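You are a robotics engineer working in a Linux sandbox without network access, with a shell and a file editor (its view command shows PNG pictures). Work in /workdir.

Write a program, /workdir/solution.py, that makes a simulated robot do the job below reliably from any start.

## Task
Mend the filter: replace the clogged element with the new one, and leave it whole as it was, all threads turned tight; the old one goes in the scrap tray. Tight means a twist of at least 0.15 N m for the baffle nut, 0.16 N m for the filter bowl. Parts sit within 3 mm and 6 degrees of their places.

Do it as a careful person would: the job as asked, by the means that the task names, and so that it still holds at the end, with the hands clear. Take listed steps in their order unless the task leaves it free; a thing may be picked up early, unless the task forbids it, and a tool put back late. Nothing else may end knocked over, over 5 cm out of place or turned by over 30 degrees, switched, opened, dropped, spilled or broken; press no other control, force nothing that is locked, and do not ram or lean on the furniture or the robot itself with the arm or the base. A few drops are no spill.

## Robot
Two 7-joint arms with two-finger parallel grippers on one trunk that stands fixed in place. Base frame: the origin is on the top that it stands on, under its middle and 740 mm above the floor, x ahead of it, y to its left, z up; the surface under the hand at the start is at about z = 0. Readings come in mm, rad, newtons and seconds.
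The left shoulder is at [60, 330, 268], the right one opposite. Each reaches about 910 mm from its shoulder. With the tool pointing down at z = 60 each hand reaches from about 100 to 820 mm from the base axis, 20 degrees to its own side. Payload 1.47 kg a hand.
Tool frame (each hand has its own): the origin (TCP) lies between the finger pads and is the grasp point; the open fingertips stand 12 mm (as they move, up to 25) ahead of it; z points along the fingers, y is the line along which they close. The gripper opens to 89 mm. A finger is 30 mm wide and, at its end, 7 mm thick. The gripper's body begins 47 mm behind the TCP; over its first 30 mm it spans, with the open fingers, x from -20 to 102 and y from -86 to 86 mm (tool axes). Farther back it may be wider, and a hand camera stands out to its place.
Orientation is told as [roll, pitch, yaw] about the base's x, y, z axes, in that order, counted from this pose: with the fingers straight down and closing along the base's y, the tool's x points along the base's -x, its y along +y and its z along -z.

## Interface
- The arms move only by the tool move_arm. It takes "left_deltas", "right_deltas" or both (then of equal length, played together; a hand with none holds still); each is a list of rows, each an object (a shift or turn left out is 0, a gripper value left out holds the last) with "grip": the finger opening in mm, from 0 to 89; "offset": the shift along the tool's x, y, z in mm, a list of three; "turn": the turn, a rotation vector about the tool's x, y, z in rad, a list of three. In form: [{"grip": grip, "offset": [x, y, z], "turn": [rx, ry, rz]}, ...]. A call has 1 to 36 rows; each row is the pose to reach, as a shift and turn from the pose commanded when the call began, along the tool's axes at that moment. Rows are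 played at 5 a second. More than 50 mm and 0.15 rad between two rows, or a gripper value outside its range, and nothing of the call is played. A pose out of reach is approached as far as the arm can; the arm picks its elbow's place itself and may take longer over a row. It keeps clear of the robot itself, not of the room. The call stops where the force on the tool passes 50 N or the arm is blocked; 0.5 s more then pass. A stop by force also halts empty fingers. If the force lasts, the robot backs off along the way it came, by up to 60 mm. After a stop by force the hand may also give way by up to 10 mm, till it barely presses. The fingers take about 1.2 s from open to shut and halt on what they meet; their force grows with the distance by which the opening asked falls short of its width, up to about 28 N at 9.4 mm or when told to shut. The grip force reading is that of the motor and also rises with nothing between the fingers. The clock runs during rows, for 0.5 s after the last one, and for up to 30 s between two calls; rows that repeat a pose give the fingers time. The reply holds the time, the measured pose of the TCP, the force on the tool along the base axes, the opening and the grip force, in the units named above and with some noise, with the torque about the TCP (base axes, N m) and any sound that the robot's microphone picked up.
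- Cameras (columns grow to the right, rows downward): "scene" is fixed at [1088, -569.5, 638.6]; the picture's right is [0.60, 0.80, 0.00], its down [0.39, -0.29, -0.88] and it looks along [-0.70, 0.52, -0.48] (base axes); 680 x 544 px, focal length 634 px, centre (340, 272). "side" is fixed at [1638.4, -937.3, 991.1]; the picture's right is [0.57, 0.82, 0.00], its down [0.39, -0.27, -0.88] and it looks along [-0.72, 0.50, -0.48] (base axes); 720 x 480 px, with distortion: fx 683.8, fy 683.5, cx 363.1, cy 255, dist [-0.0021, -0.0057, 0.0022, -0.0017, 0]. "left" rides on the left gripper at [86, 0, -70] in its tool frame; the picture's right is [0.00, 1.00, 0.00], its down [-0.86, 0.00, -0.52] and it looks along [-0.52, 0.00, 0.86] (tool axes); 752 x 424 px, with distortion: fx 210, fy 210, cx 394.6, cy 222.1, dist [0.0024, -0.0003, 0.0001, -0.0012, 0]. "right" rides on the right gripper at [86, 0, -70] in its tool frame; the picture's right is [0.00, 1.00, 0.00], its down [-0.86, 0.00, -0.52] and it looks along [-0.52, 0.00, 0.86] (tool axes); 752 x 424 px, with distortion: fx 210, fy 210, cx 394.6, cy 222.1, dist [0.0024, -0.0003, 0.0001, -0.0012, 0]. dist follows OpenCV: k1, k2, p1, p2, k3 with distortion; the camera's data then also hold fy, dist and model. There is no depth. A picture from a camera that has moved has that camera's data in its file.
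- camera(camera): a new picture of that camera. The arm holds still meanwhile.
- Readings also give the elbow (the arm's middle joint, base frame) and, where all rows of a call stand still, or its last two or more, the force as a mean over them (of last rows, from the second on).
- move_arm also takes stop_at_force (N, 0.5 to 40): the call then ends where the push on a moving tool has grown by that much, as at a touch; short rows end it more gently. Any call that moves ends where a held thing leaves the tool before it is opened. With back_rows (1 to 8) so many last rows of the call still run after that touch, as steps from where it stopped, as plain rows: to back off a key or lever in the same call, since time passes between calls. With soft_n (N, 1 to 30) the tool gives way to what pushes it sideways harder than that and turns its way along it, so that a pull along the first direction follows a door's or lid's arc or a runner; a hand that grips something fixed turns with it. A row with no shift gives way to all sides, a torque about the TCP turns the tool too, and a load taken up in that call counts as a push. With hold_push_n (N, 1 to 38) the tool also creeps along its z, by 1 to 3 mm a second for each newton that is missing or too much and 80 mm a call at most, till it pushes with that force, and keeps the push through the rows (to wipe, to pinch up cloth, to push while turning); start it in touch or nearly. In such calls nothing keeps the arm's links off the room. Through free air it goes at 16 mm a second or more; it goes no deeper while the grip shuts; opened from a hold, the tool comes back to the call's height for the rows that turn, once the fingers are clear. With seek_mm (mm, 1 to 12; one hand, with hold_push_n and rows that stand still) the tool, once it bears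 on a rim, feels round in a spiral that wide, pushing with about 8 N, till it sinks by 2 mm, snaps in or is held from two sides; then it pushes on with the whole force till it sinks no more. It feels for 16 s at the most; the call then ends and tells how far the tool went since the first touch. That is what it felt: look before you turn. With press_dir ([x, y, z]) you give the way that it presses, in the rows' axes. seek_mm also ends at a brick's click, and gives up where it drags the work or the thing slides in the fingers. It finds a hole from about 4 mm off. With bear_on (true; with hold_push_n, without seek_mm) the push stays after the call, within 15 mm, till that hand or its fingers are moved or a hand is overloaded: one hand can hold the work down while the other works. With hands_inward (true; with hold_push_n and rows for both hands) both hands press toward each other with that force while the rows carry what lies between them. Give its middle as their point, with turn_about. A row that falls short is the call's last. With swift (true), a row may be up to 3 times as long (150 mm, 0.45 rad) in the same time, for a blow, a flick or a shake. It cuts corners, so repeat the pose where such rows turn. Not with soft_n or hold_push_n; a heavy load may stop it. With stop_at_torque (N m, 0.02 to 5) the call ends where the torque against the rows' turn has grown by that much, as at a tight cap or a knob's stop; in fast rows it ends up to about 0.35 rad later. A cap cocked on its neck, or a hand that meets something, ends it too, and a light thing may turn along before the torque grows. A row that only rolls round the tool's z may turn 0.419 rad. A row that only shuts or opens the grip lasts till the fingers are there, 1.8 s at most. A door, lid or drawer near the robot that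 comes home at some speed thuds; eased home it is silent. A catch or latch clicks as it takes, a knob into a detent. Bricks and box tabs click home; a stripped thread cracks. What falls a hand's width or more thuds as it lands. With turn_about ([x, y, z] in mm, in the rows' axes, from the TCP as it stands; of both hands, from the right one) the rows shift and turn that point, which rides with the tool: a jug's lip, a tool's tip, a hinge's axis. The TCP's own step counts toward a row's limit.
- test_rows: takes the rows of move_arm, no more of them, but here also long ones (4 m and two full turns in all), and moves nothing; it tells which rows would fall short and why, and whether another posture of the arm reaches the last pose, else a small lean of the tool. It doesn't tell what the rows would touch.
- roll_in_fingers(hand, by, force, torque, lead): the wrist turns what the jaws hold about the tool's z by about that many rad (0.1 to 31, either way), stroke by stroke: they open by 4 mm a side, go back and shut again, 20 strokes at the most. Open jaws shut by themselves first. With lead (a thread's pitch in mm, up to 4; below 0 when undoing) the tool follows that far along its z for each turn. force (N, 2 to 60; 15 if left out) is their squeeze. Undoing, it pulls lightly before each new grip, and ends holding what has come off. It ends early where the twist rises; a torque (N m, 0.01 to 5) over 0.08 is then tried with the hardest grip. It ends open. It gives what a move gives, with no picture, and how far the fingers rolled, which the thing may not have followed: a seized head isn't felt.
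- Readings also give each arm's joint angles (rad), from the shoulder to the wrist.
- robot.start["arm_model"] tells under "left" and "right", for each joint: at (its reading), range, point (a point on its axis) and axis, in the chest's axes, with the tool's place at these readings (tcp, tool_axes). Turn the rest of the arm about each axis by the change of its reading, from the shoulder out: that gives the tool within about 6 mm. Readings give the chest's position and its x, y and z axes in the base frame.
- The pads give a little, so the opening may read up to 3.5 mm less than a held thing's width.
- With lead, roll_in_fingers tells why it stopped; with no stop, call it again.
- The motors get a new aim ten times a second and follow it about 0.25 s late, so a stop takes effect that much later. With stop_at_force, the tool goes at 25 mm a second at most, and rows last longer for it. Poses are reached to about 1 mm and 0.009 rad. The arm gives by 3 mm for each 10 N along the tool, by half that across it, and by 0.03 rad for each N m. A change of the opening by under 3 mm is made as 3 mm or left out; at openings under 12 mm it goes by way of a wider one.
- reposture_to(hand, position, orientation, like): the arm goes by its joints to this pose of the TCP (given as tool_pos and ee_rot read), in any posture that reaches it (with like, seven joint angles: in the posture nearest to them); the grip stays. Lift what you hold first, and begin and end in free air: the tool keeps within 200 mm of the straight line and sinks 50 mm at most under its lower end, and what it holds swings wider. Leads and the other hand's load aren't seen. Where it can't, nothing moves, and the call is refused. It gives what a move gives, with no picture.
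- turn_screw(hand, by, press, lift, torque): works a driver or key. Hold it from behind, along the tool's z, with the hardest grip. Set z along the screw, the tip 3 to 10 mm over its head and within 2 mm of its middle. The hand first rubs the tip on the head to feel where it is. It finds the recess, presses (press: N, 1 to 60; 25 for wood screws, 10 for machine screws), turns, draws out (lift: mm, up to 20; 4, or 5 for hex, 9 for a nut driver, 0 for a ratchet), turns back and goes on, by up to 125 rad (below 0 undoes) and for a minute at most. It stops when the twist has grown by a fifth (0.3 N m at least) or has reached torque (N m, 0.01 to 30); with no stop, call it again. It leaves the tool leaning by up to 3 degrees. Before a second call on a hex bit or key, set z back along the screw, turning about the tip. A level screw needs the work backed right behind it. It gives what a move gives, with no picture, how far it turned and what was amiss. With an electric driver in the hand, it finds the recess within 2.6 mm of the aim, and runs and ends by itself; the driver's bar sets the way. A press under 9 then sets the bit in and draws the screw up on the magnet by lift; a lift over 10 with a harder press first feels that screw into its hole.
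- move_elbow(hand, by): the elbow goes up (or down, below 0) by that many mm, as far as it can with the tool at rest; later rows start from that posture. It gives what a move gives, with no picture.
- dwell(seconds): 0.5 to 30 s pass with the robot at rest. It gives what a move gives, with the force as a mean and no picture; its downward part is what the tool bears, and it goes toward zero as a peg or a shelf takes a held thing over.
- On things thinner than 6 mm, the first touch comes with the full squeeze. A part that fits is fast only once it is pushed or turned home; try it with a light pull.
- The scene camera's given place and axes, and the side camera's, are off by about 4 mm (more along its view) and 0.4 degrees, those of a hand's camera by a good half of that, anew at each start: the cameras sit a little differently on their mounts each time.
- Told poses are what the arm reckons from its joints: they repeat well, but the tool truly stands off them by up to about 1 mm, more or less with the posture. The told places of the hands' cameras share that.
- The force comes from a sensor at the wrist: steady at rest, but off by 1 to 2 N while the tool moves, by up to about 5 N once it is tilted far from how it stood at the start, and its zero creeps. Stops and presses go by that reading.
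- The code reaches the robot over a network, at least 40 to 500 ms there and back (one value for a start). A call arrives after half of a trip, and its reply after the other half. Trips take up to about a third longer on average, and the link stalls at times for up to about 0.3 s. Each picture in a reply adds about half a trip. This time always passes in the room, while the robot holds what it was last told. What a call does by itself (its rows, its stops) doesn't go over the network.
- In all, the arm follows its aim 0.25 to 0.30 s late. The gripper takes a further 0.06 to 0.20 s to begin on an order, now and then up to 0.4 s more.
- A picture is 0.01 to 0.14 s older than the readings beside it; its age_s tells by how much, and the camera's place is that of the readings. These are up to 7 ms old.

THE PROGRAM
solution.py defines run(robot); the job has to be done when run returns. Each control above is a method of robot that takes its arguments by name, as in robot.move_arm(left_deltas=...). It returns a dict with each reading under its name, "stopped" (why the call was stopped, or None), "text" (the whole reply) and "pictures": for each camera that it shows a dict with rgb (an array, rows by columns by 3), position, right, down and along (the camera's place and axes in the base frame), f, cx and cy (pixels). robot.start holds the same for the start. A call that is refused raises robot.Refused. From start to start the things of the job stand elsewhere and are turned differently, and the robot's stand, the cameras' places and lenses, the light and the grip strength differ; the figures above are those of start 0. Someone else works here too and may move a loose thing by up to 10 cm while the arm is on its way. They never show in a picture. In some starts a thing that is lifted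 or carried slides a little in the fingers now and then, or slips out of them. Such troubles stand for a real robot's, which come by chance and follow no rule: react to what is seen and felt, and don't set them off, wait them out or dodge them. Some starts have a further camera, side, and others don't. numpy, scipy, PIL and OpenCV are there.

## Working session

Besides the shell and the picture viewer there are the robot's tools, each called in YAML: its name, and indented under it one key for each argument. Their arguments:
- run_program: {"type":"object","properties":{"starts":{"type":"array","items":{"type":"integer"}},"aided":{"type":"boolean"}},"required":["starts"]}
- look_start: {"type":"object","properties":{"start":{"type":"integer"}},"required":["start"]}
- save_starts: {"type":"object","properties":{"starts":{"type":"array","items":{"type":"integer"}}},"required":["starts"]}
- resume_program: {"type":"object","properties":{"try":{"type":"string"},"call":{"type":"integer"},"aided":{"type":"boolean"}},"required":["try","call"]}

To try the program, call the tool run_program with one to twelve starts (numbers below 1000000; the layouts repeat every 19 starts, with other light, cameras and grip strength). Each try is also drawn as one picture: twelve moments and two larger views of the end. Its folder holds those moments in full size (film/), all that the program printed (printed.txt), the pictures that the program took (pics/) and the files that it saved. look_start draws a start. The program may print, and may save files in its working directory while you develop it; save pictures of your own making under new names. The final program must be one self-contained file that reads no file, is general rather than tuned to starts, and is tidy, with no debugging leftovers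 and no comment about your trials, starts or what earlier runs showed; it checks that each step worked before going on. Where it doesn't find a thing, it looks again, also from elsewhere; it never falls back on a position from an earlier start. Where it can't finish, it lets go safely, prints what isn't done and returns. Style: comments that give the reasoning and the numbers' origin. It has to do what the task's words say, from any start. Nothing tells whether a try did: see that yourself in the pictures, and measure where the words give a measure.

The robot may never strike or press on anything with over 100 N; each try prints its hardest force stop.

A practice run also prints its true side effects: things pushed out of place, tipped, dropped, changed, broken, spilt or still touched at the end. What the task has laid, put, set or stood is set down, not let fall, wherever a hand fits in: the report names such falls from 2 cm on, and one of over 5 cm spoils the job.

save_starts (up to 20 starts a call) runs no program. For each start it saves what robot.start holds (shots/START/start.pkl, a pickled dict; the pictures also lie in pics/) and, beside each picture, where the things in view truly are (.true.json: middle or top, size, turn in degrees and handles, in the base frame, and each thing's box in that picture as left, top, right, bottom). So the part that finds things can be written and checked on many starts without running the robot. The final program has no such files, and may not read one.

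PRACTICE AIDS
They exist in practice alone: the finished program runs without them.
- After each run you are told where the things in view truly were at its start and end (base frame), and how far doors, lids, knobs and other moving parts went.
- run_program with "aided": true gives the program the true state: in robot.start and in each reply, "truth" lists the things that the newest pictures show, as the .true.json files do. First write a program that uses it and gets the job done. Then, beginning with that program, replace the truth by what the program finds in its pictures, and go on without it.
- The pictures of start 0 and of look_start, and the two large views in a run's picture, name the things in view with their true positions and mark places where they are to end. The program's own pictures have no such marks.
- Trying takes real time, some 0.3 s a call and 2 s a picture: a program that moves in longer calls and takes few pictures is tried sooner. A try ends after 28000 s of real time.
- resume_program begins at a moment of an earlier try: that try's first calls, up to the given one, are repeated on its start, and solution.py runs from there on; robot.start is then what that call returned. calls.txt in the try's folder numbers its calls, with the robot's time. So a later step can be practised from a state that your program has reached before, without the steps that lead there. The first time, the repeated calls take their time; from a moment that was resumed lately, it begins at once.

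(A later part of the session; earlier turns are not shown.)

```bash
cd /workdir && wc -l src/*.py && cat dev/build.sh && cat src/a_head.py
```

```text
  212 src/a_head.py
  310 src/c_arm.py
   78 src/d_view.py
  116 src/e_eyes.py
  507 src/f_job.py
 1223 total
#!/bin/bash
# build.sh [shim files...]
cd /workdir; cat src/*.py "$@" > solution.py; python3 -m py_compile solution.py && wc -l solution.py
"""Changes the element of an air filter.

The guard, the bowl and the baffle nut come off and are stood on the bench, the clogged element goes in the scrap
tray, and the new element and the three parts go on in the opposite order. Things are found by matching their outlines
in the hand cameras' pictures. Each step is checked by grip width, touch, twist, sound or sight, and is done again
from where the part then is if the check fails.

Lengths are in mm, angles in rad and forces in N. A pose is (x, y, z, yaw, tilt) in the base frame.
"""
from copy import copy
from dataclasses import dataclass
from itertools import cycle, product

import cv2
import numpy as np
from scipy.spatial.transform import Rotation

UP = np.array([0.0, 0.0, 1.0])


class Setback(Exception):
    """A step failed and may be tried again."""


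def heading(yaw):
    return np.stack([np.cos(yaw), np.sin(yaw), np.zeros_like(yaw, float)], axis=-1)


def at(xy, z):
    return np.array([xy[0], xy[1], z], float)


def unit(vectors):
    return vectors / np.linalg.norm(vectors, axis=-1, keepdims=True)


def wrap(angle):
    return (angle + np.pi) % (2 * np.pi) - np.pi


def tool_axes(yaw, tilt=0.0):
    """The tool's axes as columns. At no tilt the fingers point down; a tilt above 0 raises the camera's side."""
    ahead, lean = heading(yaw), np.asarray(tilt)[..., None]
    return np.stack([UP * np.sin(lean) - ahead * np.cos(lean), heading(yaw + np.pi / 2),
                     -UP * np.cos(lean) - ahead * np.sin(lean)], axis=-1)


def placed(points, pose):
    """A thing's own points in the base frame. It stands upright at no tilt and lies along its yaw at a right angle."""
    pose = np.asarray(pose, float)
    axes = tool_axes(pose[..., 3], pose[..., 4]) * (-1, 1, -1)
    return points @ np.swapaxes(axes, -1, -2) + pose[..., None, :3]


def round_body(*circles):
    """Points on circles, each given as (radius, height)."""
    return np.vstack([heading(np.arange(24) * np.pi / 12) * radius + UP * height for radius, height in circles])


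def square_body(half_length, half_width, *heights):
    """Points on a rectangle at each of these heights."""
    rim = [(u, v) for u in np.linspace(-1, 1, 5) for v in np.linspace(-1, 1, 5) if max(abs(u), abs(v)) == 1]
    return np.array([(u * half_length, v * half_width, z) for z in heights for u, v in rim])


# ---------------------------------------------------------------------------------------------------------------------
# The things. Their sizes were measured with the cameras, the fingers' opening and the fingertips' touch.
# ---------------------------------------------------------------------------------------------------------------------

# How a patch differs from what lies round it, as weights on log red, green and blue. The divisor is the least
# difference that such a patch shows against the grey bench, so a true edge gives 1 or more.
LIGHT = np.array([1, 1, 1]) / 0.6
BLUE = np.array([-1, 0, 1]) / 0.25
BLUISH = np.array([-1, 0, 1]) / 0.07
RED = np.array([1, -1, 0]) / 0.4


@dataclass(frozen=True, eq=False)
class Thing:
    name: str
    patches: list   # convex bodies, each as (points, colour), whose outlines show in a picture
    step: float     # spacing of the guesses in a search, small against the thing
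    yaws: tuple     # the turns that look different

    def shown(self, tilt):
        """The patches worth matching. The flat ends of a lying thing are seen edge on, if at all."""
        return [patch for patch in self.patches if not tilt or np.ptp(patch[0][:, 2]) > 0]


@dataclass(frozen=True, eq=False)
class Part(Thing):
    radius: float
    height: float
    seat: float         # z of its foot when it is home on the filter
    width: float        # the fingers' opening when they hold it
    hold: float         # height of the pads' middle over its foot
    rest: float = 0     # how far over its seat it rests before it is turned or pushed home
    rim: float = 43     # how far over its seat it meets the filter if it is off centre
    pitch: float = 0    # of its thread
    face: tuple = ()    # (opening, height over its foot) of a flat face that both fingertips can touch from above

    @property
    def give(self):
        """How far it may slide down in the fingers and still be held."""
        return max(20, self.height / 3)

    def lying_hold(self, tilt):
        """Height of the pads' middle when it lies. The fingertips reach 13.5 farther and 15 to each side."""
        return max(self.radius, 3.5 + 13.5 * np.cos(tilt) + 15 * abs(np.sin(tilt)))


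GUARD_WALL = round_body((27, 0), (27, 64))
DRAIN_CAP = round_body((7, 88), (7, 96), (2.5, 102))
STUD_TOP, TRAY_FLOOR = 105.0, 4.0


def element(name, colour):
    patches = [(round_body((13, 0), (13, 34)), colour), (round_body((13, 34)), colour), (round_body((3, 33)), -LIGHT)]
    return Part(name, patches, 4, (0,), radius=13, height=34, seat=62, width=25.6, hold=23)


# The clogged element is brown: darker than the bench, and less red than the tray.
OLD, NEW = element("clogged element", -LIGHT - RED), element("new element", LIGHT)
GUARD = Part("bowl guard", [(GUARD_WALL, BLUE), (round_body((27, 64)), BLUE), (round_body((24.2, 64)), -BLUE)], 7, (0,),
             radius=27, height=64, seat=50, width=54.3, hold=54, rest=1, rim=88, face=(47, 64))
BOWL = Part("filter bowl", [(round_body((23, 0), (23, 86)), BLUISH), (round_body((21, 88)), BLUISH), (DRAIN_CAP, -LIGHT)],
            5, (0,), radius=23, height=102, seat=50, width=46.4, hold=63, rest=6, rim=11, pitch=2, face=(24, 88))
# The nut is held by its knob, with the fingertips just over the flange.
NUT = Part("baffle nut", [(round_body((16, 0), (16, 3), (12.3, 14)), -LIGHT), (round_body((12.3, 14)), -LIGHT),
                          (round_body((3.4, 14)), -LIGHT)],
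           4, (0,), radius=16, height=14, seat=96, width=24.8, hold=17, rest=6, rim=9, pitch=1, face=(12, 14))
FILTER = Thing("filter", [(square_body(60, 45, 0, 8), BLUISH), (GUARD_WALL + UP * GUARD.seat, BLUE),
                          (DRAIN_CAP + UP * BOWL.seat, -LIGHT)], 11, tuple(np.arange(10) * np.pi / 10))
TRAY = Thing("scrap tray", [(square_body(70, 55, 0, 30), RED)], 12, tuple(np.arange(12) * np.pi / 12))
# The leaflet is a sheet of 420 x 305 that leans back by 30 degrees; its place is the middle of its lower edge.
SHEET = (square_body(210, 152.5, 0) + (0, 152.5, 0)) @ Rotation.from_euler("x", -np.pi / 3).as_matrix()
LEAFLET = Thing("leaflet", [(SHEET, LIGHT)], 22, tuple(np.arange(42) * np.pi / 21))

SHOULDERS = {"left": np.array([60.0, 330.0, 268.0]), "right": np.array([60.0, -330.0, 268.0])}


class Bench:
    """What is known of where the things are, and how much room they leave."""

    def __init__(self):
        self.places = {}                        # poses of the things that stand or lie on the bench
        self.stack = [OLD, NUT, BOWL, GUARD]    # the parts that are on the filter

    @property
    def stack_top(self):
        return max([STUD_TOP] + [part.seat + part.height for part in self.stack])

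    def local(self, thing, points):
        """Where points lie along and across a thing."""
        pose = self.places[thing]
        return [(points[..., :2] - pose[:2]) @ heading(pose[3] + turn)[:2] for turn in (0, np.pi / 2)]

    def off_tray(self, points):
        """How far outside the tray's walls points lie; below 0 inside."""
        if TRAY not in self.places:
            return np.full(points.shape[:-1], 1000.0)
        u, v = self.local(TRAY, points)
        return np.maximum(abs(u) - 68, abs(v) - 53)

    def behind_leaflet(self, points):
        """How far points lie behind the leaflet's foot. A wall runs along the filter's plate 270 or more behind it."""
        if LEAFLET not in self.places:
            return np.full(points.shape[:-1], -1000.0)
        foot = self.local(FILTER, self.places[LEAFLET])[1]
        return (self.local(FILTER, points)[1] - foot) * np.sign(foot)

    def decoys(self, wanted):
        """Bodies that could be taken for a wanted thing: the leaflet's drawings, and other parts with a margin."""
        bodies = [placed(SHEET, pose) for thing, pose in self.places.items() if thing is LEAFLET and thing is not wanted]
        if isinstance(wanted, Part):
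            poses = {part: self.places[FILTER] + (0, 0, part.seat, 0, 0) for part in self.stack} | self.places
            bodies += [placed(round_body((part.radius + 4, 0), (part.radius + 4, part.height + 4)), pose)
                       for part, pose in poses.items() if isinstance(part, Part) and part is not wanted]
        return bodies

    def clearance(self, points, without=()):
        """About how far each point is from the nearest thing or the robot's fixed parts."""
        x, y, z = np.moveaxis(points, -1, 0)

        def post(centre, radius, top):
            return np.maximum(np.hypot(x - centre[0], y - centre[1]) - radius, z - top)

        def box(u, v, half_length, half_width, top):
            return np.maximum(np.maximum(abs(u) - half_length, abs(v) - half_width), z - top)

        gaps = [np.full(x.shape, 1000.0)]
        if "robot" not in without:
            # The arms' columns, and the mast with its foot.
            gaps += [post(shoulder, 65, 600) for shoulder in SHOULDERS.values()]
            gaps += [post((0, 0), 25, 600), post((0, 0), 45, 60), box(x, y, 75, 30, 90)]
        for thing, pose in self.places.items():
            if thing in without:
                continue
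            u, v = self.local(thing, points)
            if thing is FILTER:
                # The plate with its bolts, the head with its ports, the boss, and what is stacked on that.
                gaps += [box(u, v, 60, 46, 14), box(u, v, 56, 34, 50), post(pose, 22, 62),
                         post(pose, max([3] + [part.radius for part in self.stack]), self.stack_top)]
            elif thing is TRAY:
                gaps.append(np.maximum(abs(self.off_tray(points)) - 2, z - 30))
            elif thing is LEAFLET:
                # The wedge under the sheet, back to the end of its prop.
                gaps.append(np.max([abs(u) - 210, z * 0.5 - v * 0.866, v - 195, z - 265], axis=0))
            else:
                middles = placed(np.outer([0, 0.5, 1], UP) * thing.height, pose)
                gaps += [post(p, thing.radius, p[2] + thing.radius * abs(np.sin(pose[4]))) for p in middles]
        return np.min(gaps, axis=0)
```

```bash
cd /workdir && cat src/c_arm.py
```

```text
# ---------------------------------------------------------------------------------------------------------------------
# The arms
# ---------------------------------------------------------------------------------------------------------------------

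# From the arm model: the wrist lies behind and beside the TCP, and upper arm and forearm add up to 649.
WRIST_BACK, WRIST_ASIDE, WRIST_RADIUS, WRIST_REACH = 247.0, 76.0, 50.0, 642.0
# The last joint is in the middle of its range when the tool's yaw is half a turn from the bearing off the shoulder.
# That yaw less the bearing is called the roll here. Near the ends of the range the whole arm winds itself up.
ROLL_RANGE = np.pi - 0.7
# Tilted any farther, the camera or the wrist would meet the bench before the fingers reach a low part.
TILT_RANGE = np.radians([-30, 60])
# The middle of the pads lies this far ahead of the TCP when they hold one of the parts.
PAD_AHEAD = 12.0


def within_tilt(tilt):
    return (tilt > TILT_RANGE[0] - 0.01) & (tilt < TILT_RANGE[1] + 0.01)


def tip_reach(width):
    """How far the fingertips stand ahead of the TCP at an opening, as measured by touching the bench."""
    return float(np.interp(width, [26, 46, 54, 70, 89], [25.5, 23.7, 22.8, 19.0, 13.0]))


def hand_points(width):
    """Points on the hand's skin in the tool frame: fingers, palm, body, camera and wrist."""
    half, tip = width / 2, tip_reach(width)
    points = [(x, side * (half + out), z) for x in (-15, 0, 15) for side in (-1, 1)
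              for out, z in ((0, tip), (7, tip), (12, tip - 22), (24, tip - 45), (42, -47))]
    points += [(x, y, -47) for x in (-20, 20) for y in (-45, -15, 15, 45)]
    points += [(x, y, z) for x in (-40, 40) for y in (-60, -20, 20, 60) for z in (-80, -120)]
    points += [(-58, y, -90) for y in (-20, 20)]
    points += [(x, y, z) for x in (50, 76, 102) for y in (-16, 16) for z in (-50, -90)]
    return np.vstack([points, round_body(*[(WRIST_RADIUS, z) for z in (-170, -230, -290)])[::3]])


class Link:
    """Passes calls to the robot and keeps its newest readings."""

    def __init__(self, robot):
        self.robot = robot
        self.reading = robot.start
        self.snaps = 0      # how often the microphone has heard a push fit go home

    def ask(self, control, **arguments):
        try:
            return getattr(self.robot, control)(**arguments)
        except self.robot.Refused as refusal:
            raise Setback(f"{control} was refused: {refusal}") from None

    def move(self, control, **arguments):
        self.reading = self.ask(control, **arguments)
        self.snaps += any(line.startswith("heard") and "snap" in line for line in self.reading["text"].splitlines())
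        return self.reading


class Arm:
    """Plans and makes the moves of one arm."""

    def __init__(self, link, bench, side):
        self.link, self.bench, self.side = link, bench, side
        self.shoulder = SHOULDERS[side]
        self.home = self.bearing(self.pos)
        self.mount = np.zeros(6)    # how its camera sits off the told place: a shift and a turn in the camera's axes
        self.held = None
        self.lean = 0.0             # the tool's tilt at which the held part is upright
        self.shunned = []           # poses that the arm turned out not to reach

    def read(self, name):
        return np.array(self.link.reading[f"{self.side}_{name}"], float)

    @property
    def pos(self):
        return self.read("tool_pos")

    @property
    def axes(self):
        return Rotation.from_euler("xyz", self.read("ee_rot")).as_matrix() @ tool_axes(0)

    @property
    def pad(self):
        return self.pos + PAD_AHEAD * self.axes[:, 2]

    @property
    def width(self):
        return float(self.read("width"))

    @property
    def load(self):
        """Points on the held part, in the tool frame."""
        if not self.held:
            return np.zeros((0, 3))
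        return (self.held.patches[0][0] - UP * self.held.hold) @ tool_axes(0, self.lean) + UP * PAD_AHEAD

    @property
    def twisted(self):
        """Whether the upper arm has rolled over. The first joint is then at its end, and the tool strays as it turns."""
        return abs(self.read("joint angles")[2]) > 1.4

    @property
    def pose(self):
        """The last joint tells which whole turn the yaw is in, so that no move winds that joint past its end."""
        axes = self.axes
        yaw = np.arctan2(-axes[0, 1], axes[1, 1])
        rough = self.bearing(self.pos) + np.pi + self.read("joint angles")[6] * np.sign(self.shoulder[1])
        return np.array([*self.pos, rough + wrap(yaw - rough), np.arctan2(axes[2, 0], -axes[2, 2])])

    def bearing(self, points):
        return np.arctan2(points[..., 1] - self.shoulder[1], points[..., 0] - self.shoulder[0])

    def distance(self, points):
        return np.linalg.norm(points[..., :2] - self.shoulder[:2], axis=-1)

    def wrist(self, poses):
        along = tool_axes(poses[..., 3], poses[..., 4])[..., 2]
        out = heading(self.bearing(poses))
        aside = unit(out - along * np.sum(out * along, axis=-1, keepdims=True))
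        return poses[..., :3] - WRIST_BACK * along - WRIST_ASIDE * aside

    def stretch(self, poses):
        return np.linalg.norm(self.wrist(poses) - self.shoulder, axis=-1)

    def strain(self, poses):
        """How far the arm is from comfort: folded up it meets itself, and stretched out it has no play."""
        stretch = self.stretch(poses)
        return np.maximum(230 - stretch, 0) + np.maximum(stretch - 590, 0)

    def room(self, poses, width, without=()):
        """The least gap between the things on the bench and the hand, its load and the forearm, at each pose."""
        points = np.vstack([hand_points(width), self.load[::3]])
        hand = points @ np.swapaxes(tool_axes(poses[..., 3], poses[..., 4]), -1, -2) + poses[..., None, :3]
        wrist = self.wrist(poses)[..., None, :]
        forearm = wrist + unit(self.shoulder - wrist) * np.array([[0], [60], [120]])
        return np.minimum(self.bench.clearance(hand, without).min(axis=-1),
                          self.bench.clearance(forearm, (*without, "robot")).min(axis=-1) - WRIST_RADIUS)

    def route(self, goal, width):
        """Poses on an arc round the shoulder to the goal, raised over whatever is in the way; or None."""
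        ends = np.array([self.pose, goal])
        share = np.linspace(0, 1, 25)
        poses = ends[0] + share[:, None] * (ends[1] - ends[0])
        radius, bearing = (np.interp(share, [0, 1], of(ends)) for of in (self.distance, self.bearing))
        poses[:, :2] = (self.shoulder + radius[:, None] * heading(bearing))[:, :2]
        # A gap of 25 is wanted all along, but near an end no more than grows from what that end has.
        gone = np.linalg.norm(poses[:, None, :2] - ends[:, :2], axis=-1)
        wanted = np.minimum(25, np.min(self.room(ends, width) - 1 + gone / 3, axis=1))
        for _ in range(40):
            tight = self.room(poses, width) < wanted
            if not tight.any():
                break
            poses[tight, 2] += 10
        else:
            return None
        # One rise and one fall, begun a pose early and ended a pose late, since the arm cuts corners.
        z = np.minimum(np.maximum.accumulate(poses[:, 2]), np.maximum.accumulate(poses[::-1, 2])[::-1])
        poses[1:-1, 2] = np.max([z[:-2], z[1:-1], z[2:]], axis=0)
        return poses[1:] if self.stretch(poses[1:]).max() < WRIST_REACH else None

    def around(self, points, tilts=(0.0,)):
        """Aims with the pads at one of these points, at any roll and any of these tilts."""
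        return [(*point, self.bearing(point) + np.pi + turn, tilt)
                for point in points for turn in np.arange(-7, 8) * np.pi / 10 for tilt in tilts]

    def plan(self, aims, hover, width, without=()):
        """Picks the easiest of the aims (poses of the pads' middle) that the hand can sink to from so far above.

        Gives the way to the pose above it and the TCP's pose at the aim, or None.
        """
        poses = np.array(aims, float).reshape(-1, 5)
        axes = tool_axes(poses[:, 3], poses[:, 4])
        roll = (poses[:, 3] - self.bearing(poses)) % (2 * np.pi)
        poses[:, 3] = self.bearing(poses) + roll
        poses[:, :3] -= PAD_AHEAD * axes[..., 2]
        columns = poses[:, None] + np.outer([0, 15, 30, hover / 2, hover], [0, 0, 1, 0, 0])
        room = self.room(columns, width, without).min(axis=1)
        usable = (room > 3) & (abs(roll - np.pi) < ROLL_RANGE) & (self.stretch(columns).max(axis=1) < WRIST_REACH)
        usable &= within_tilt(poses[:, 4]) & (poses[:, 2] + (axes[:, 2] @ hand_points(width).T).min(axis=1) > 2)
        usable &= np.maximum(self.bench.behind_leaflet(poses), self.bench.behind_leaflet(self.wrist(poses))) < 170
        for pose in self.shunned:
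            usable &= np.linalg.norm((poses - pose) / (30, 30, 30, 0.7, 0.2), axis=1) > 1
        cost = 12 * abs(roll - np.pi) + 40 * abs(poses[:, 4]) + self.strain(poses) / 2 - 2 * np.minimum(room, 25)
        for index in [i for i in np.argsort(cost) if usable[i]][:40]:
            way = self.route(columns[index, -1], width)
            if way is not None and self.can_follow([*way, poses[index]]):
                return way, poses[index]
        return None

    def spaced(self, way, step, turn, ease=False):
        """Poses along a way that are at most a step and a turn apart; eased, they start and end slowly."""
        way = np.vstack([self.pose, way])
        change = np.diff(way, axis=0)
        rows = np.maximum(np.linalg.norm(change[:, :3], axis=1) / step, np.hypot(*change[:, 3:].T) / turn)
        rows = np.r_[0, np.cumsum(rows + 1e-6)]
        share = np.linspace(0, 1, int(rows[-1] * (np.pi / 2 if ease else 1)) + 2)[1:]
        if ease:
            share = (1 - np.cos(np.pi * share)) / 2
        return [np.array([np.interp(part * rows[-1], rows, column) for column in way.T]) for part in share]

    def rows_to(self, poses):
        """Rows for these poses. A turn goes on growing past half a turn, or the arm would take the other way round."""
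        pos, axes, rows, last = self.pos, self.axes, [], np.zeros(3)
        for pose in poses:
            turn = Rotation.from_matrix(axes.T @ tool_axes(*pose[3:])).as_rotvec()
            last = turn if np.linalg.norm(turn - last) < np.pi else turn - 2 * np.pi * unit(turn)
            rows.append({"offset": (axes.T @ (pose[:3] - pos)).tolist(), "turn": last.tolist()})
        return rows

    def can_follow(self, way):
        poses = self.spaced(way, 50, 0.4)
        poses = poses[::-1][::len(poses) // 36 + 1][::-1]
        return "would fall short" not in self.link.ask("test_rows", **{self.side + "_deltas": self.rows_to(poses)})["text"]

    def play(self, rows, **options):
        """Plays rows and tells why they ended early, if they did. Fingers that close further have lost their load."""
        reply = self.link.move("move_arm", **{self.side + "_deltas": rows}, **options)
        if self.held and self.width < self.held.width - 5:
            part, self.held = self.held, None
            if np.linalg.norm(self.pad[:2] - self.bench.places[FILTER][:2]) < 12:
                self.bench.stack.append(part)
            raise Setback(f"the {part.name} slipped out of the fingers")
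        return reply["stopped"] or ("out of reach" if "out of reach" in reply["text"] else "")

    def follow(self, way, step, grip=None, **options):
        """Moves along a way in calls of up to 36 rows and under half a turn; tells why it ended early, if it did."""
        poses = self.spaced(way, step, 0.13, ease="stop_at_force" not in options)
        poses.append(poses[-1])
        while poses:
            count, start = 1, self.pose
            while count < min(36, len(poses)) and np.abs(poses[count][3:] - start[3:]).sum() < 3:
                count += 1
            rows = self.rows_to(poses[:count])
            if grip is not None:
                rows[0]["grip"] = float(grip)
            stop = self.play(rows, **options)
            if stop:
                return stop
            poses = poses[count:]
        return ""

    def travel(self, way, width):
        stop = self.follow(way, 30) if self.held else self.follow(way, 40, width)
        if stop:
            self.shunned.append(way[-1])
            raise Setback(f"the {self.side} arm was held up on its way: {stop}")

    def go_to(self, xy, z, roll):
        """Takes the hand, pointing down, to this height or as much higher as it needs; tells whether it could."""
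        goals = np.array([(*xy[:2], z + up, self.bearing(xy) + roll, 0) for up in range(0, 200, 20)])
        goals = goals[self.room(goals, 89) > 12]
        way = self.route(goals[0], 89) if len(goals) else None
        if way is None or not self.can_follow(way):
            return False
        self.travel(way, 89)
        return True

    def park(self, roll=None):
        """Raises the hand on the bearing that it started on: swung outward, the elbow could meet a wall."""
        place = at(self.shoulder + 350 * heading(self.home), 540)
        if roll is None and np.linalg.norm(self.pos - place) < 10:
            return
        roll = roll or np.clip(self.pose[3] - self.bearing(self.pos), 0.6, 2 * np.pi - 0.6)
        if not self.go_to(place, place[2], roll):
            self.unwind()
            if not self.go_to(place, place[2], roll):
                raise Setback(f"the {self.side} arm can't get out of the way")

    def unwind(self):
        """Brings the joints back to the plain posture, with the elbow straight up.

        With the hand 470 from the shoulder the upper arm stands upright, and can roll over with the hand nearly still.
        """
        place = at(self.shoulder + 470 * heading(self.home), 380)
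        for z in (self.pos[2], place[2]):
            self.go_to(place, z, np.pi)
        like = [-self.home * np.sign(self.shoulder[1]), 0, 0, 1.4, 0, 1.5, 0]
        self.link.move("reposture_to", hand=self.side, position=place.tolist(),
                       orientation=[0.0, 0.0, float(wrap(self.home + np.pi))], like=[float(angle) for angle in like])

    def level(self, pose, z, step=20):
        """Moves to a height on the upright line through a pose."""
        return self.follow([np.array([*pose[:2], z, *pose[3:]])], step)

    def feel(self, pose, z, force):
        """Sinks slowly on that line toward a height; tells why it ended early, if it did."""
        way = [np.array([*pose[:2], height, *pose[3:]]) for height in (max(z, self.pos[2] - 3), z)]
        return self.follow(way, 4, stop_at_force=force)

    def touch(self, pose, z):
        """Sinks until it meets something, which should be at height z; tells how much higher it was, or None.

        3 N is just over the sensor's noise while the tool moves, so an early stop counts only once it repeats.
        """
        last = np.inf
        for _ in range(5):
            if "force" not in self.feel(pose, z - 10, 3):
                return None
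            if self.pos[2] < z + 1.2 or self.pos[2] > last - 0.7:
                break
            last = self.pos[2]
        return self.pos[2] - z

    def open(self, width):
        self.held = None
        self.play([{"grip": float(min(width, 89))}] * 2)

    def close_on(self, part):
        self.play([{"grip": 0}] * 2)
        return abs(self.width - part.width) < 3
```

```bash
cd /workdir && cat src/d_view.py src/e_eyes.py
```

```text
# ---------------------------------------------------------------------------------------------------------------------
# Seeing
# ---------------------------------------------------------------------------------------------------------------------

def sample(image, pixels):
    """An image's values at any array of pixel places, and 0 outside it. (remap limits the length of a row.)"""
    count = pixels[..., 0].size
    flat = np.zeros((-(-count // 1000) * 1000, 2), np.float32)
    flat[:count] = pixels.reshape(-1, 2)
    values = cv2.remap(image, flat.reshape(-1, 1000, 2), None, cv2.INTER_LINEAR)
    return values.reshape(-1, *image.shape[2:])[:count].reshape(pixels.shape[:-1] + image.shape[2:])


class View:
    """A hand camera's picture, in log colours relative to the grey bench so that light and colour cast drop out."""

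    def __init__(self, picture, arm):
        self.position = np.array(picture["position"], float)
        self.axes = np.array([picture[name] for name in ("right", "down", "along")])
        self.focal = np.array([picture["f"], picture.get("fy", picture["f"])])
        self.centre = np.array([picture["cx"], picture["cy"]])
        self.dist = picture.get("dist", np.zeros(5))
        self.mount = arm.mount
        rgb = np.asarray(picture["rgb"], np.float32) + 1
        self.clear = np.pad(np.ones(np.subtract(rgb.shape[:2], 4), np.float32), 2)    # 0 where nothing can be seen
        self.hide_hand(arm)
        # Most of what lies ahead between the shoulders is bare bench.
        pixels = self.project(grid((440, 0), 320, 12)[:, :3])
        bench = sample(rgb, pixels)[sample(self.clear, pixels) > 0.99]
        if len(bench) < 100:
            bench = rgb[self.clear > 0][::50]
        grey = np.median(bench / bench[:, 1:2], axis=0) * np.median(bench[:, 1])
        # The 0.15 keeps the grain of black things small.
        self.colour = cv2.GaussianBlur(np.log(rgb / grey + 0.15).astype(np.float32), (0, 0), 0.8)
        # The change over three pixels, which is about the width of a blurred edge.
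        self.slopes = [cv2.Sobel(self.colour, -1, *order, scale=3 / 8) for order in ((1, 0), (0, 1))]

    def project(self, points, mount_change=0.0):
        mount = self.mount + mount_change
        axes = Rotation.from_rotvec(mount[3:]).as_matrix() @ self.axes
        local = (points - self.position - mount[:3] @ self.axes) @ axes.T
        x, y = np.moveaxis(local[..., :2] / np.maximum(local[..., 2:], 1), -1, 0).clip(-3, 3)
        k1, k2, p1, p2, k3 = self.dist
        r2 = x * x + y * y
        gain = 1 + r2 * (k1 + r2 * (k2 + r2 * k3))
        return self.centre + self.focal * np.stack([x * gain + 2 * p1 * x * y + p2 * (r2 + 2 * x * x),
                                                    y * gain + 2 * p2 * x * y + p1 * (r2 + 2 * y * y)], axis=-1)

    def hide(self, points):
        """Leaves the convex body with these points out of all matching."""
        points = points[(points - self.position) @ self.axes[2] > 1]
        if len(points) > 2:
            cv2.fillConvexPoly(self.clear, cv2.convexHull(self.project(points).round().astype(np.int32)), 0)

    def without(self, bodies):
        view = copy(self)
        view.clear = self.clear.copy()
        for points in bodies:
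            view.hide(points)
        return view

    def hide_hand(self, arm):
        half, tip = arm.width / 2, tip_reach(arm.width)
        # A finger's sections from tip to root, as (inner y, outer y, z), and then the palm.
        cuts = [(half, half + 8, tip + 1), (half, half + 14, tip - 22), (half, half + 27, tip - 42),
                (min(half, 25), half + 45, -50)]
        blocks = [[(x, side * y, z) for x in (-17, 17) for inner, outer, z in pair for y in (inner - 1, outer + 1)]
                  for side in (-1, 1) for pair in zip(cuts, cuts[1:])]
        blocks.append([(x, y, z) for x in (-20, 31) for y in (-60, 60) for z in (-47, -65)])
        for block in blocks:
            self.hide(arm.pos + np.array(block) @ arm.axes.T)

    def shows_bench(self, points):
        """Whether each point is in sight and as grey as the bench; floor and walls are 0.3 or more off grey."""
        pixels = self.project(points)
        return (sample(self.clear, pixels) > 0.99) & (np.ptp(sample(self.colour, pixels), axis=-1) < 0.15)


def grid(centre, reach, step, z=0.0, yaws=(0,), tilt=0.0):
    """Poses on a square grid."""
    x, y = (np.arange(middle - reach, middle + reach + 1, step) for middle in centre[:2])
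    return np.stack(np.meshgrid(x, y, z, yaws, tilt), axis=-1).reshape(-1, 5).astype(float)


def squash(values):
    """Limits values to 1 either way, so that many faint edges outweigh one glaring one."""
    return values / np.sqrt(1 + values * values)


def strength(change):
    """How strong a change of colour is. Hue counts more than brightness, which shadows change too."""
    return squash(np.linalg.norm(change @ np.array([[1, 1, 1], [-3, 0, 3], [-2, 4, -2]]).T / 0.9, axis=-1))


def rough_scores(thing, views, poses):
    """For each pose, how well the colours a step inside and outside of the thing's patches differ as they should."""
    total, seen = np.zeros((2, len(poses)))
    patches = thing.shown(poses[0, 4])
    for points, colour in patches:
        points = points[::max(len(points) // 12, 1)]
        spokes = points - points.mean(axis=0)
        step = 1.1 * thing.step * unit(spokes)
        inner = placed(points - np.where(abs(step) < abs(spokes), step, spokes), poses)
        outer = placed(points + step, poses)
        for view in views:
            image = np.dstack([view.colour @ colour, view.clear]).astype(np.float32)
            inside, outside = sample(image, view.project(inner)), sample(image, view.project(outer))
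            clear = inside[..., 1] * outside[..., 1]
            total += np.mean(clear * squash(inside[..., 0] - outside[..., 0]), axis=1)
            seen += np.mean(clear, axis=1)
    # A guess that is mostly hidden must not win on the few points that show.
    return total / np.maximum(seen + 0.1 * len(patches), len(patches))


OUTLINE_POINTS = 48


def outline(view, patch, pose):
    """Evenly spaced points of a patch on its outline in a picture, with the inward direction at each."""
    pixels = view.project(placed(patch, pose)).astype(np.float32)
    hull = cv2.convexHull(pixels, returnPoints=False)[:, 0]
    hull = np.r_[hull, hull[0]]
    sides = np.diff(pixels[hull], axis=0)
    gone = np.r_[0, np.cumsum(np.linalg.norm(sides, axis=1) + 1e-3)]
    marks = np.interp((np.arange(OUTLINE_POINTS) + 0.5) / OUTLINE_POINTS * gone[-1], gone, np.arange(len(hull)))
    side, share = marks.astype(int), marks[:, None] % 1
    points = patch[hull[side]] * (1 - share) + patch[hull[side + 1]] * share
    return points, unit(sides[side] @ [[0, 1], [-1, 0]] + 1e-6)


def edge_matcher(patches, view, values, steps):
    """A function that tells, for trial changes of the values, how sharp and how rightly coloured the outline is.

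    The values are the thing's pose and a change of the camera's mount; a change is counted in these steps. The outline
    is drawn once and taken to move in proportion, so that hundreds of trials cost little.
    """
    points, inward = (np.vstack(x) for x in zip(*[outline(view, patch, values) for patch, _ in patches]))
    colours = np.repeat([colour for _, colour in patches], OUTLINE_POINTS, axis=0)
    pixels = np.array([view.project(placed(points, v), v[5:]) for v in (values, *(values + steps / 100))])
    clear = sample(view.clear, pixels[0]) > 0.99
    pixels, inward, colours = pixels[:, clear], inward[clear], colours[clear]

    def match(changes):
        there = pixels[0] + np.tensordot(changes, 100 * (pixels[1:] - pixels[0]), 1)
        x, y = (sample(slope, there) for slope in view.slopes)
        across, along = x * inward[:, :1] + y * inward[:, 1:], x * inward[:, 1:] - y * inward[:, :1]
        return strength(across) - strength(along), squash(np.einsum("tpc,pc->tp", across, colours))

    return match if clear.any() else None


def fit(thing, views, guess, spread, passes=2):
    """Fits a thing's outline to the edges in the views, near a guess that may be off by about its spread.

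    Trials are drawn round the best so far and narrowed to their best tenth. Five spreads free the pose, and six more
    the camera's mount. Gives the values and a score: about 0.4 to 0.8 on the thing, under 0.35 on others.
    """
    guess, spread = (np.pad(np.array(x, float), (0, 11 - len(x))) for x in (guess, spread))
    patches, steps = thing.shown(guess[4]), np.diag(spread)[spread > 0]
    best, scatter = np.zeros(len(steps)), np.eye(len(steps))
    random = np.random.default_rng(0)
    for _ in range(passes):
        anchor = best
        matchers = [m for m in (edge_matcher(patches, view, guess + anchor @ steps, steps) for view in views) if m]
        if not matchers:
            return guess, 0.0
        scatter = scatter + 0.02 * np.eye(len(steps))
        for _ in range(7):
            trials = random.multivariate_normal(best, scatter, 400)
            sharp, coloured = (np.hstack(x) for x in zip(*[match(trials - anchor) for match in matchers]))
            # An edge of the wrong colour still draws the outline, since what lies behind a thing isn't always bench.
            merit = np.mean(sharp + np.maximum(coloured, 0), axis=1) - 0.004 * np.sum(trials ** 2, axis=1)
            chosen = np.argsort(-merit)[:40]
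            best, scatter = trials[chosen].mean(axis=0), 0.8 * np.cov(trials[chosen].T) + 0.2 * scatter
    # A lying thing has fewer outlines, which match more easily.
    evidence = (sharp + coloured)[chosen[0]] / 2 * (0.75 if guess[4] else 1)
    return guess + best @ steps, evidence.sum() / max(len(evidence), 0.83 * OUTLINE_POINTS * len(patches))


def search(thing, views, guesses, turn):
    """Fits the most promising of many guesses, which are a turn apart in yaw; gives the best pose and its score."""
    if not len(guesses):
        return None, 0.0
    scores = np.hstack([rough_scores(thing, views, some) for some in np.array_split(guesses, len(guesses) // 8000 + 1)])
    found = []
    for _ in range(8):
        guess = guesses[np.argmax(scores)]
        values, score = fit(thing, views, guess, 0.6 * np.array([thing.step, thing.step, 0, turn, 0]))
        found.append((values[:5], score))
        near = np.linalg.norm(guesses[:, :2] - guess[:2], axis=1) < 2.5 * thing.step
        scores[near & (abs(wrap(guesses[:, 3] - guess[3])) <= 1.5 * turn)] = -1
    return max(found, key=lambda result: result[1])
```

```bash
cd /workdir && sed -n 1,270p src/f_job.py
```

```text
# ---------------------------------------------------------------------------------------------------------------------
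# The job
# ---------------------------------------------------------------------------------------------------------------------

# Scores of a fit: enough where a thing was last seen, enough elsewhere, and too good for the thing to be elsewhere.
LIKELY, FOUND, SURE = 0.30, 0.38, 0.5
# Hands and loads cross the bench this high: over the tallest loose part, wherever someone may have put it.
HOVER = BOWL.height + 18
# Tilts for where the hand can't point straight down: out at arm's length, or close under the shoulder.
TILTS = tuple(np.radians([0, 15, -15, 28, -25, 36, 43, 50]))
# Leans (see Arm) that a part on the bench is gripped with. The two ends of the hand's range are a right angle apart,
# so they can stand a lying part up. Failing that, it is taken from above and laid where they can.
STANDING_LEANS = (*TILTS, *TILT_RANGE)
LYING_LEANS = tuple(tilt + side for tilt in TILTS for side in (-np.pi / 2, np.pi / 2))
# Twists to screw home and then to make sure with. The task asks for 0.15 and 0.16 N m in the thread, and the wrist
# also feels some friction that the thread doesn't get.
HOME_TORQUE, TIGHT_TORQUE = 0.22, 0.3


class Job:
    def __init__(self, robot):
        self.link = Link(robot)
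        self.bench = Bench()
        self.arms = [Arm(self.link, self.bench, side) for side in SHOULDERS]
        self.workers = []       # the arm that does the job, and the other if it has room to help
        self.lookout_rolls = cycle([None, np.pi, 2.0, 4.3])
        self.overviews = []     # views of the whole bench
        self.home_heights = {}  # how high over its seat each threaded part felt before it was undone
        self.to_do = [("take off the", GUARD, self.set_aside), ("unscrew the", BOWL, self.set_aside),
                      ("unscrew the", NUT, self.set_aside), ("scrap the", OLD, self.scrap),
                      ("fit the", NEW, self.mount), ("screw on the", NUT, self.mount),
                      ("screw on the", BOWL, self.mount), ("snap on the", GUARD, self.mount)]

    # ----- Finding things -----

    def look(self, arm):
        return self.without_leaflet(View(self.link.ask("camera", camera=arm.side)["pictures"][arm.side], arm))

    def without_leaflet(self, view):
        """The leaflet's drawings look like the parts."""
        if LEAFLET in self.bench.places:
            view.hide(placed(SHEET, self.bench.places[LEAFLET]))
        return view

    def find(self, thing, views, centre, reach, enough, lying=False):
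        """Searches round a centre, where nothing else stands; notes the place and tells whether it was found."""
        bench = self.bench
        searches = [(grid(centre, reach, thing.step, yaws=thing.yaws), thing.yaws[-1] / len(thing.yaws))]
        if lying and isinstance(thing, Part) and thing.height > 2 * thing.radius:
            searches.append((grid(centre, reach, 7, thing.radius, np.arange(14) * np.pi / 7, np.pi / 2), 0.45))
        results = []
        for guesses, turn in searches:
            if isinstance(thing, Part):
                guesses[bench.off_tray(guesses) < 0, 2] += TRAY_FLOOR
                middles = placed(UP[None] * thing.height / 2, guesses)[:, 0] * (1, 1, 0)
                guesses = guesses[bench.clearance(middles, (thing,)) > thing.radius - 5]
            results.append(search(thing, views, guesses, turn))
        pose, score = max(results, key=lambda result: result[1])
        if score > enough:
            bench.places[thing] = pose
        return score > enough

    def find_near(self, thing, view, wanted=True):
        """Finds a thing where it was last seen, or as far from there as someone may have moved it.

        A part beside the hand's way may just be hidden, so it takes a sure match to believe that it has moved.
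        """
        last = self.bench.places[thing]
        turn = 0.05 if thing is TRAY or last[4] else 0
        values, score = fit(thing, [view], last, (3, 3, 0, turn, 0), passes=3)
        enough = max(score, FOUND) if wanted or thing is TRAY else SURE
        if score < SURE and self.find(thing, [view], last, 120, enough, lying=wanted):
            return True
        if score > LIKELY:
            self.bench.places[thing] = values[:5]
        return score > LIKELY

    def survey(self, things, fallen=False):
        """Looks over the whole bench with both hands, turned another way each time, till the things are found."""
        # From so high a part is ten pixels wide. In the end a faint match will do, since a closer look follows.
        for least in (FOUND, FOUND, FOUND, LIKELY, LIKELY):
            roll = next(self.lookout_rolls)
            for arm in self.arms:
                arm.park(roll)
            views = [self.look(arm) for arm in self.arms]
            self.overviews += views
            for thing in things:
                enough = SURE if thing is LEAFLET else least
                if thing not in self.bench.places:
                    reach = 650 if fallen else 520
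                    self.find(thing, [self.without_leaflet(view) for view in views], (550, 0), reach, enough, fallen)
            if all(thing in self.bench.places for thing in things):
                return
        missing = [thing.name for thing in things if thing not in self.bench.places and thing is not LEAFLET]
        if missing:
            raise Setback("can't find the " + " or the ".join(missing))

    def locate(self, part):
        """If a part is lost, looks for it from three sides of where the hand missed it, and then all over the bench."""
        if part in (*self.bench.places, *self.bench.stack, *(arm.held for arm in self.arms)):
            return
        arm = min(self.workers, key=lambda arm: arm.pos[2])
        centre = arm.pad
        for roll in (np.pi, 1.6, 4.7):
            if arm.go_to(centre, 260, roll) and self.find(part, [self.look(arm)], centre, 200, FOUND, lying=True):
                return
        self.survey([part], fallen=True)

    def get_bearings(self):
        """Finds the things, then measures the filter's axis and the working arm's camera mount together.

        The camera is told only to about 2.5 mm and 0.25 degrees. That error turns with the hand and the filter doesn't,
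        so views from four sides and two heights tell them apart.
        """
        self.survey([LEAFLET, FILTER, TRAY, NEW])
        rough = self.bench.places[FILTER]
        arm, other = sorted(self.arms, key=lambda arm: arm.distance(rough))
        # The elbow of an arm that stands close to the wall would meet it.
        self.workers = [arm, other] if self.bench.behind_leaflet(other.shoulder) < 0 else [arm]
        stations = [(3.2, 245), (4.3, 180), (2.1, 195), (1.0, 260)]
        views = [self.look(arm) for roll, z in stations if arm.go_to(rough, z, roll)]
        if len(views) >= 3 and self.find(FILTER, views[:1], rough, 22, LIKELY):
            spread = (3, 3, 0, 0.05, 0, 2, 2, 3, 0.004, 0.004, 0.004)
            values, score = fit(FILTER, views, self.bench.places[FILTER], spread, passes=4)
            if score > SURE:
                self.bench.places[FILTER], arm.mount = values[:5], values[5:]
                return
        del self.bench.places[FILTER]
        raise Setback("can't make out the filter from near by")

    def review(self, arm, wanted=None):
        """Checks the loose things round the hand; tells whether any of them has moved."""
        view, moved = self.look(arm), False
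        view.hide(arm.pos + 1.15 * arm.load @ arm.axes.T)
        near = [thing for thing, pose in self.bench.places.items()
                if thing not in (FILTER, LEAFLET) and np.linalg.norm(pose[:2] - arm.pos[:2]) < 220]
        for thing in sorted(near, key=lambda thing: (thing is not TRAY, thing is not wanted)):
            last = self.bench.places[thing]
            if not self.find_near(thing, view, thing is wanted) and thing is wanted:
                del self.bench.places[thing]
                raise Setback(f"the {thing.name} isn't where it was")
            change = self.bench.places[thing] - last
            moved |= bool(np.linalg.norm(change[:3]) > 5 or abs(wrap(change[3])) > 0.05)
        return moved

    def in_hand(self, arm, guess, spread):
        """Where the held part's foot is seen in the tool frame, near a guess and with the fingers pointing down."""
        values, _ = fit(arm.held, [self.look(arm)], (*(arm.pos + arm.axes @ guess), 0, 0), spread, passes=3)
        return arm.axes.T @ (values[:3] - arm.pos)

    # ----- On the bench -----

    def use(self, arm):
        for other in self.arms:
            if other is not arm:
                other.park()

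    def approach(self, arm, aims, width, wanted=None):
        """Brings the hand over the best of aims() and looks round, anew if things have moved; gives the pose below."""
        self.use(arm)
        for _ in range(4):
            plan = arm.plan(aims(), HOVER, width, without=(wanted,) if isinstance(wanted, Part) else ())
            if plan is None:
                return None
            arm.travel(plan[0], width)
            if not self.review(arm, wanted):
                break
        return plan[1]

    def grip_aims(self, arm, part, leans):
        pose = self.bench.places[part]
        point = placed(UP[None] * part.hold, pose)[0]
        if not pose[4]:
            return arm.around([point], leans)
        turns = [(pose[3] + turn, lean + pose[4] * np.cos(turn)) for turn in (0, np.pi) for lean in leans]
        return [(*point[:2], point[2] - part.radius + part.lying_hold(tilt), yaw, tilt) for yaw, tilt in turns]

    def pick(self, arm, part, leans):
        """Grips a part on the bench and leaves the hand there; tells whether the arm could get at it."""
        width = part.width + 24
        pose = self.approach(arm, lambda: self.grip_aims(arm, part, leans), width, part)
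        if pose is None:
            return False
        # A second look from just over the part is good to 1 mm, and shows if it was moved at the last moment.
        place = self.bench.places[part]
        aim = placed(UP[None] * part.hold, place)[0]
        pose[:2] = (aim - PAD_AHEAD * tool_axes(*pose[3:])[:, 2])[:2]
        arm.level(pose, pose[2] + part.height - part.hold + 45, 30)
        seen = self.find_near(part, self.look(arm))
        change = placed(UP[None] * part.hold, self.bench.places[part])[0] - aim
        if not seen or np.linalg.norm(change) > 6:
            raise Setback(f"the {part.name} has moved")
        pose[:2] += change[:2]
        arm.level(pose, arm.pos[2] - 15)
        if arm.feel(pose, pose[2], 6) or arm.pos[2] > pose[2] + 3:
            arm.shunned.append(pose)
            raise Setback(f"the fingers didn't get down round the {part.name}")
        if not arm.close_on(part):
            raise Setback(f"the fingers missed the {part.name}")
        arm.held, arm.lean = part, pose[4] - place[4] * np.sign(np.cos(pose[3] - place[3]))
        del self.bench.places[part]
        return True

    def lift(self, arm):
        pose = arm.pose
        arm.level(pose, pose[2] + HOVER)

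    def free_spots(self, arms, tilts):
        """The best places for a part: bare bench, near the filter, well away from the rest, and easy at these tilts."""
        centre = self.bench.places[FILTER]
        spots = grid(centre, 280, 20)
        spots = spots[np.linalg.norm(spots[:, :2] - centre[:2], axis=1) < 290]
        rings = placed(round_body((45, 0))[::3], spots)
        bare = np.any([view.shows_bench(rings) for view in self.overviews], axis=0).all(axis=1)
        gap = np.minimum(self.bench.clearance(spots[:, :3]), self.bench.off_tray(spots))
        # The hand needs 70 round a part. With 150, it still fits after someone has moved one thing toward another.
        cost = np.linalg.norm(spots[:, :2] - centre[:2], axis=1) / 4 + 500 * ~bare
        cost += 3 * np.maximum(70 - gap, 0) + 0.7 * np.maximum(150 - gap, 0)
        for arm, tilt in product(arms, tilts):
            poses = spots + (0, 0, 30, 0, tilt)
            poses[:, 3] = arm.bearing(poses) + np.pi
            cost += arm.strain(poses) + 5 * np.maximum(20 - arm.room(poses, 70), 0)
        return spots[np.argsort(cost)[:6], :3]

    def tray_aims(self, arm, tilts):
        spots = [(0, 0), (-20, 0), (20, 0), (-35, 0), (35, 0), (0, -18), (0, 18)]
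        points = placed(np.array([at(spot, TRAY_FLOOR + OLD.hold) for spot in spots]), self.bench.places[TRAY])
        return arm.around(points, tilts)

    def put_down(self, arm, aims, wanted=None):
        """Sets the held part down at one of aims() and looks whether it stays; tells whether the arm got there."""
        part, width = arm.held, arm.held.width + 12
        pose = self.approach(arm, aims, width, wanted)
        if pose is None:
            return False
        # The fingers open only once the part is felt to rest.
        arm.level(pose, pose[2] + part.give + 10, 30)
        high = arm.touch(pose, pose[2])
        if high is None or high > part.give:
            arm.shunned.append(pose)
            raise Setback(f"the {part.name} didn't come to rest")
        arm.open(width)
        place = np.array([*arm.pad[:2], TRAY_FLOOR if wanted is TRAY else 0, 0, 0])
        if abs(pose[4] - arm.lean) > 1:
            yaw = pose[3] + np.pi * (pose[4] < arm.lean)
            place += (*-part.hold * heading(yaw)[:2], part.radius, yaw, np.pi / 2)
        self.bench.places[part] = place
        arm.level(pose, pose[2] + HOVER, 30)
        self.review(arm, part)
        return True

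    # ----- On the filter -----

    def over_filter(self, arm, part, width, tilt=0.0, unwound=False):
        """Brings the hand over the filter, its load or fingertips 25 clear; gives the pose that holds the part home."""
        self.use(arm)
        point = at(self.bench.places[FILTER], part.seat + part.hold)
        hover = self.bench.stack_top + 25 + (part.hold if arm.held else 13) - point[2]
        plan = arm.plan(arm.around([point], [tilt]), hover, width, without=(FILTER,))
        if plan is None:
            raise Setback("the filter is out of reach")
        arm.travel(plan[0], width)
        if arm.twisted and not unwound:
            arm.unwind()
            return self.over_filter(arm, part, width, tilt, unwound=True)
        return plan[1]

    def height_of(self, arm, part, pose, most):
```

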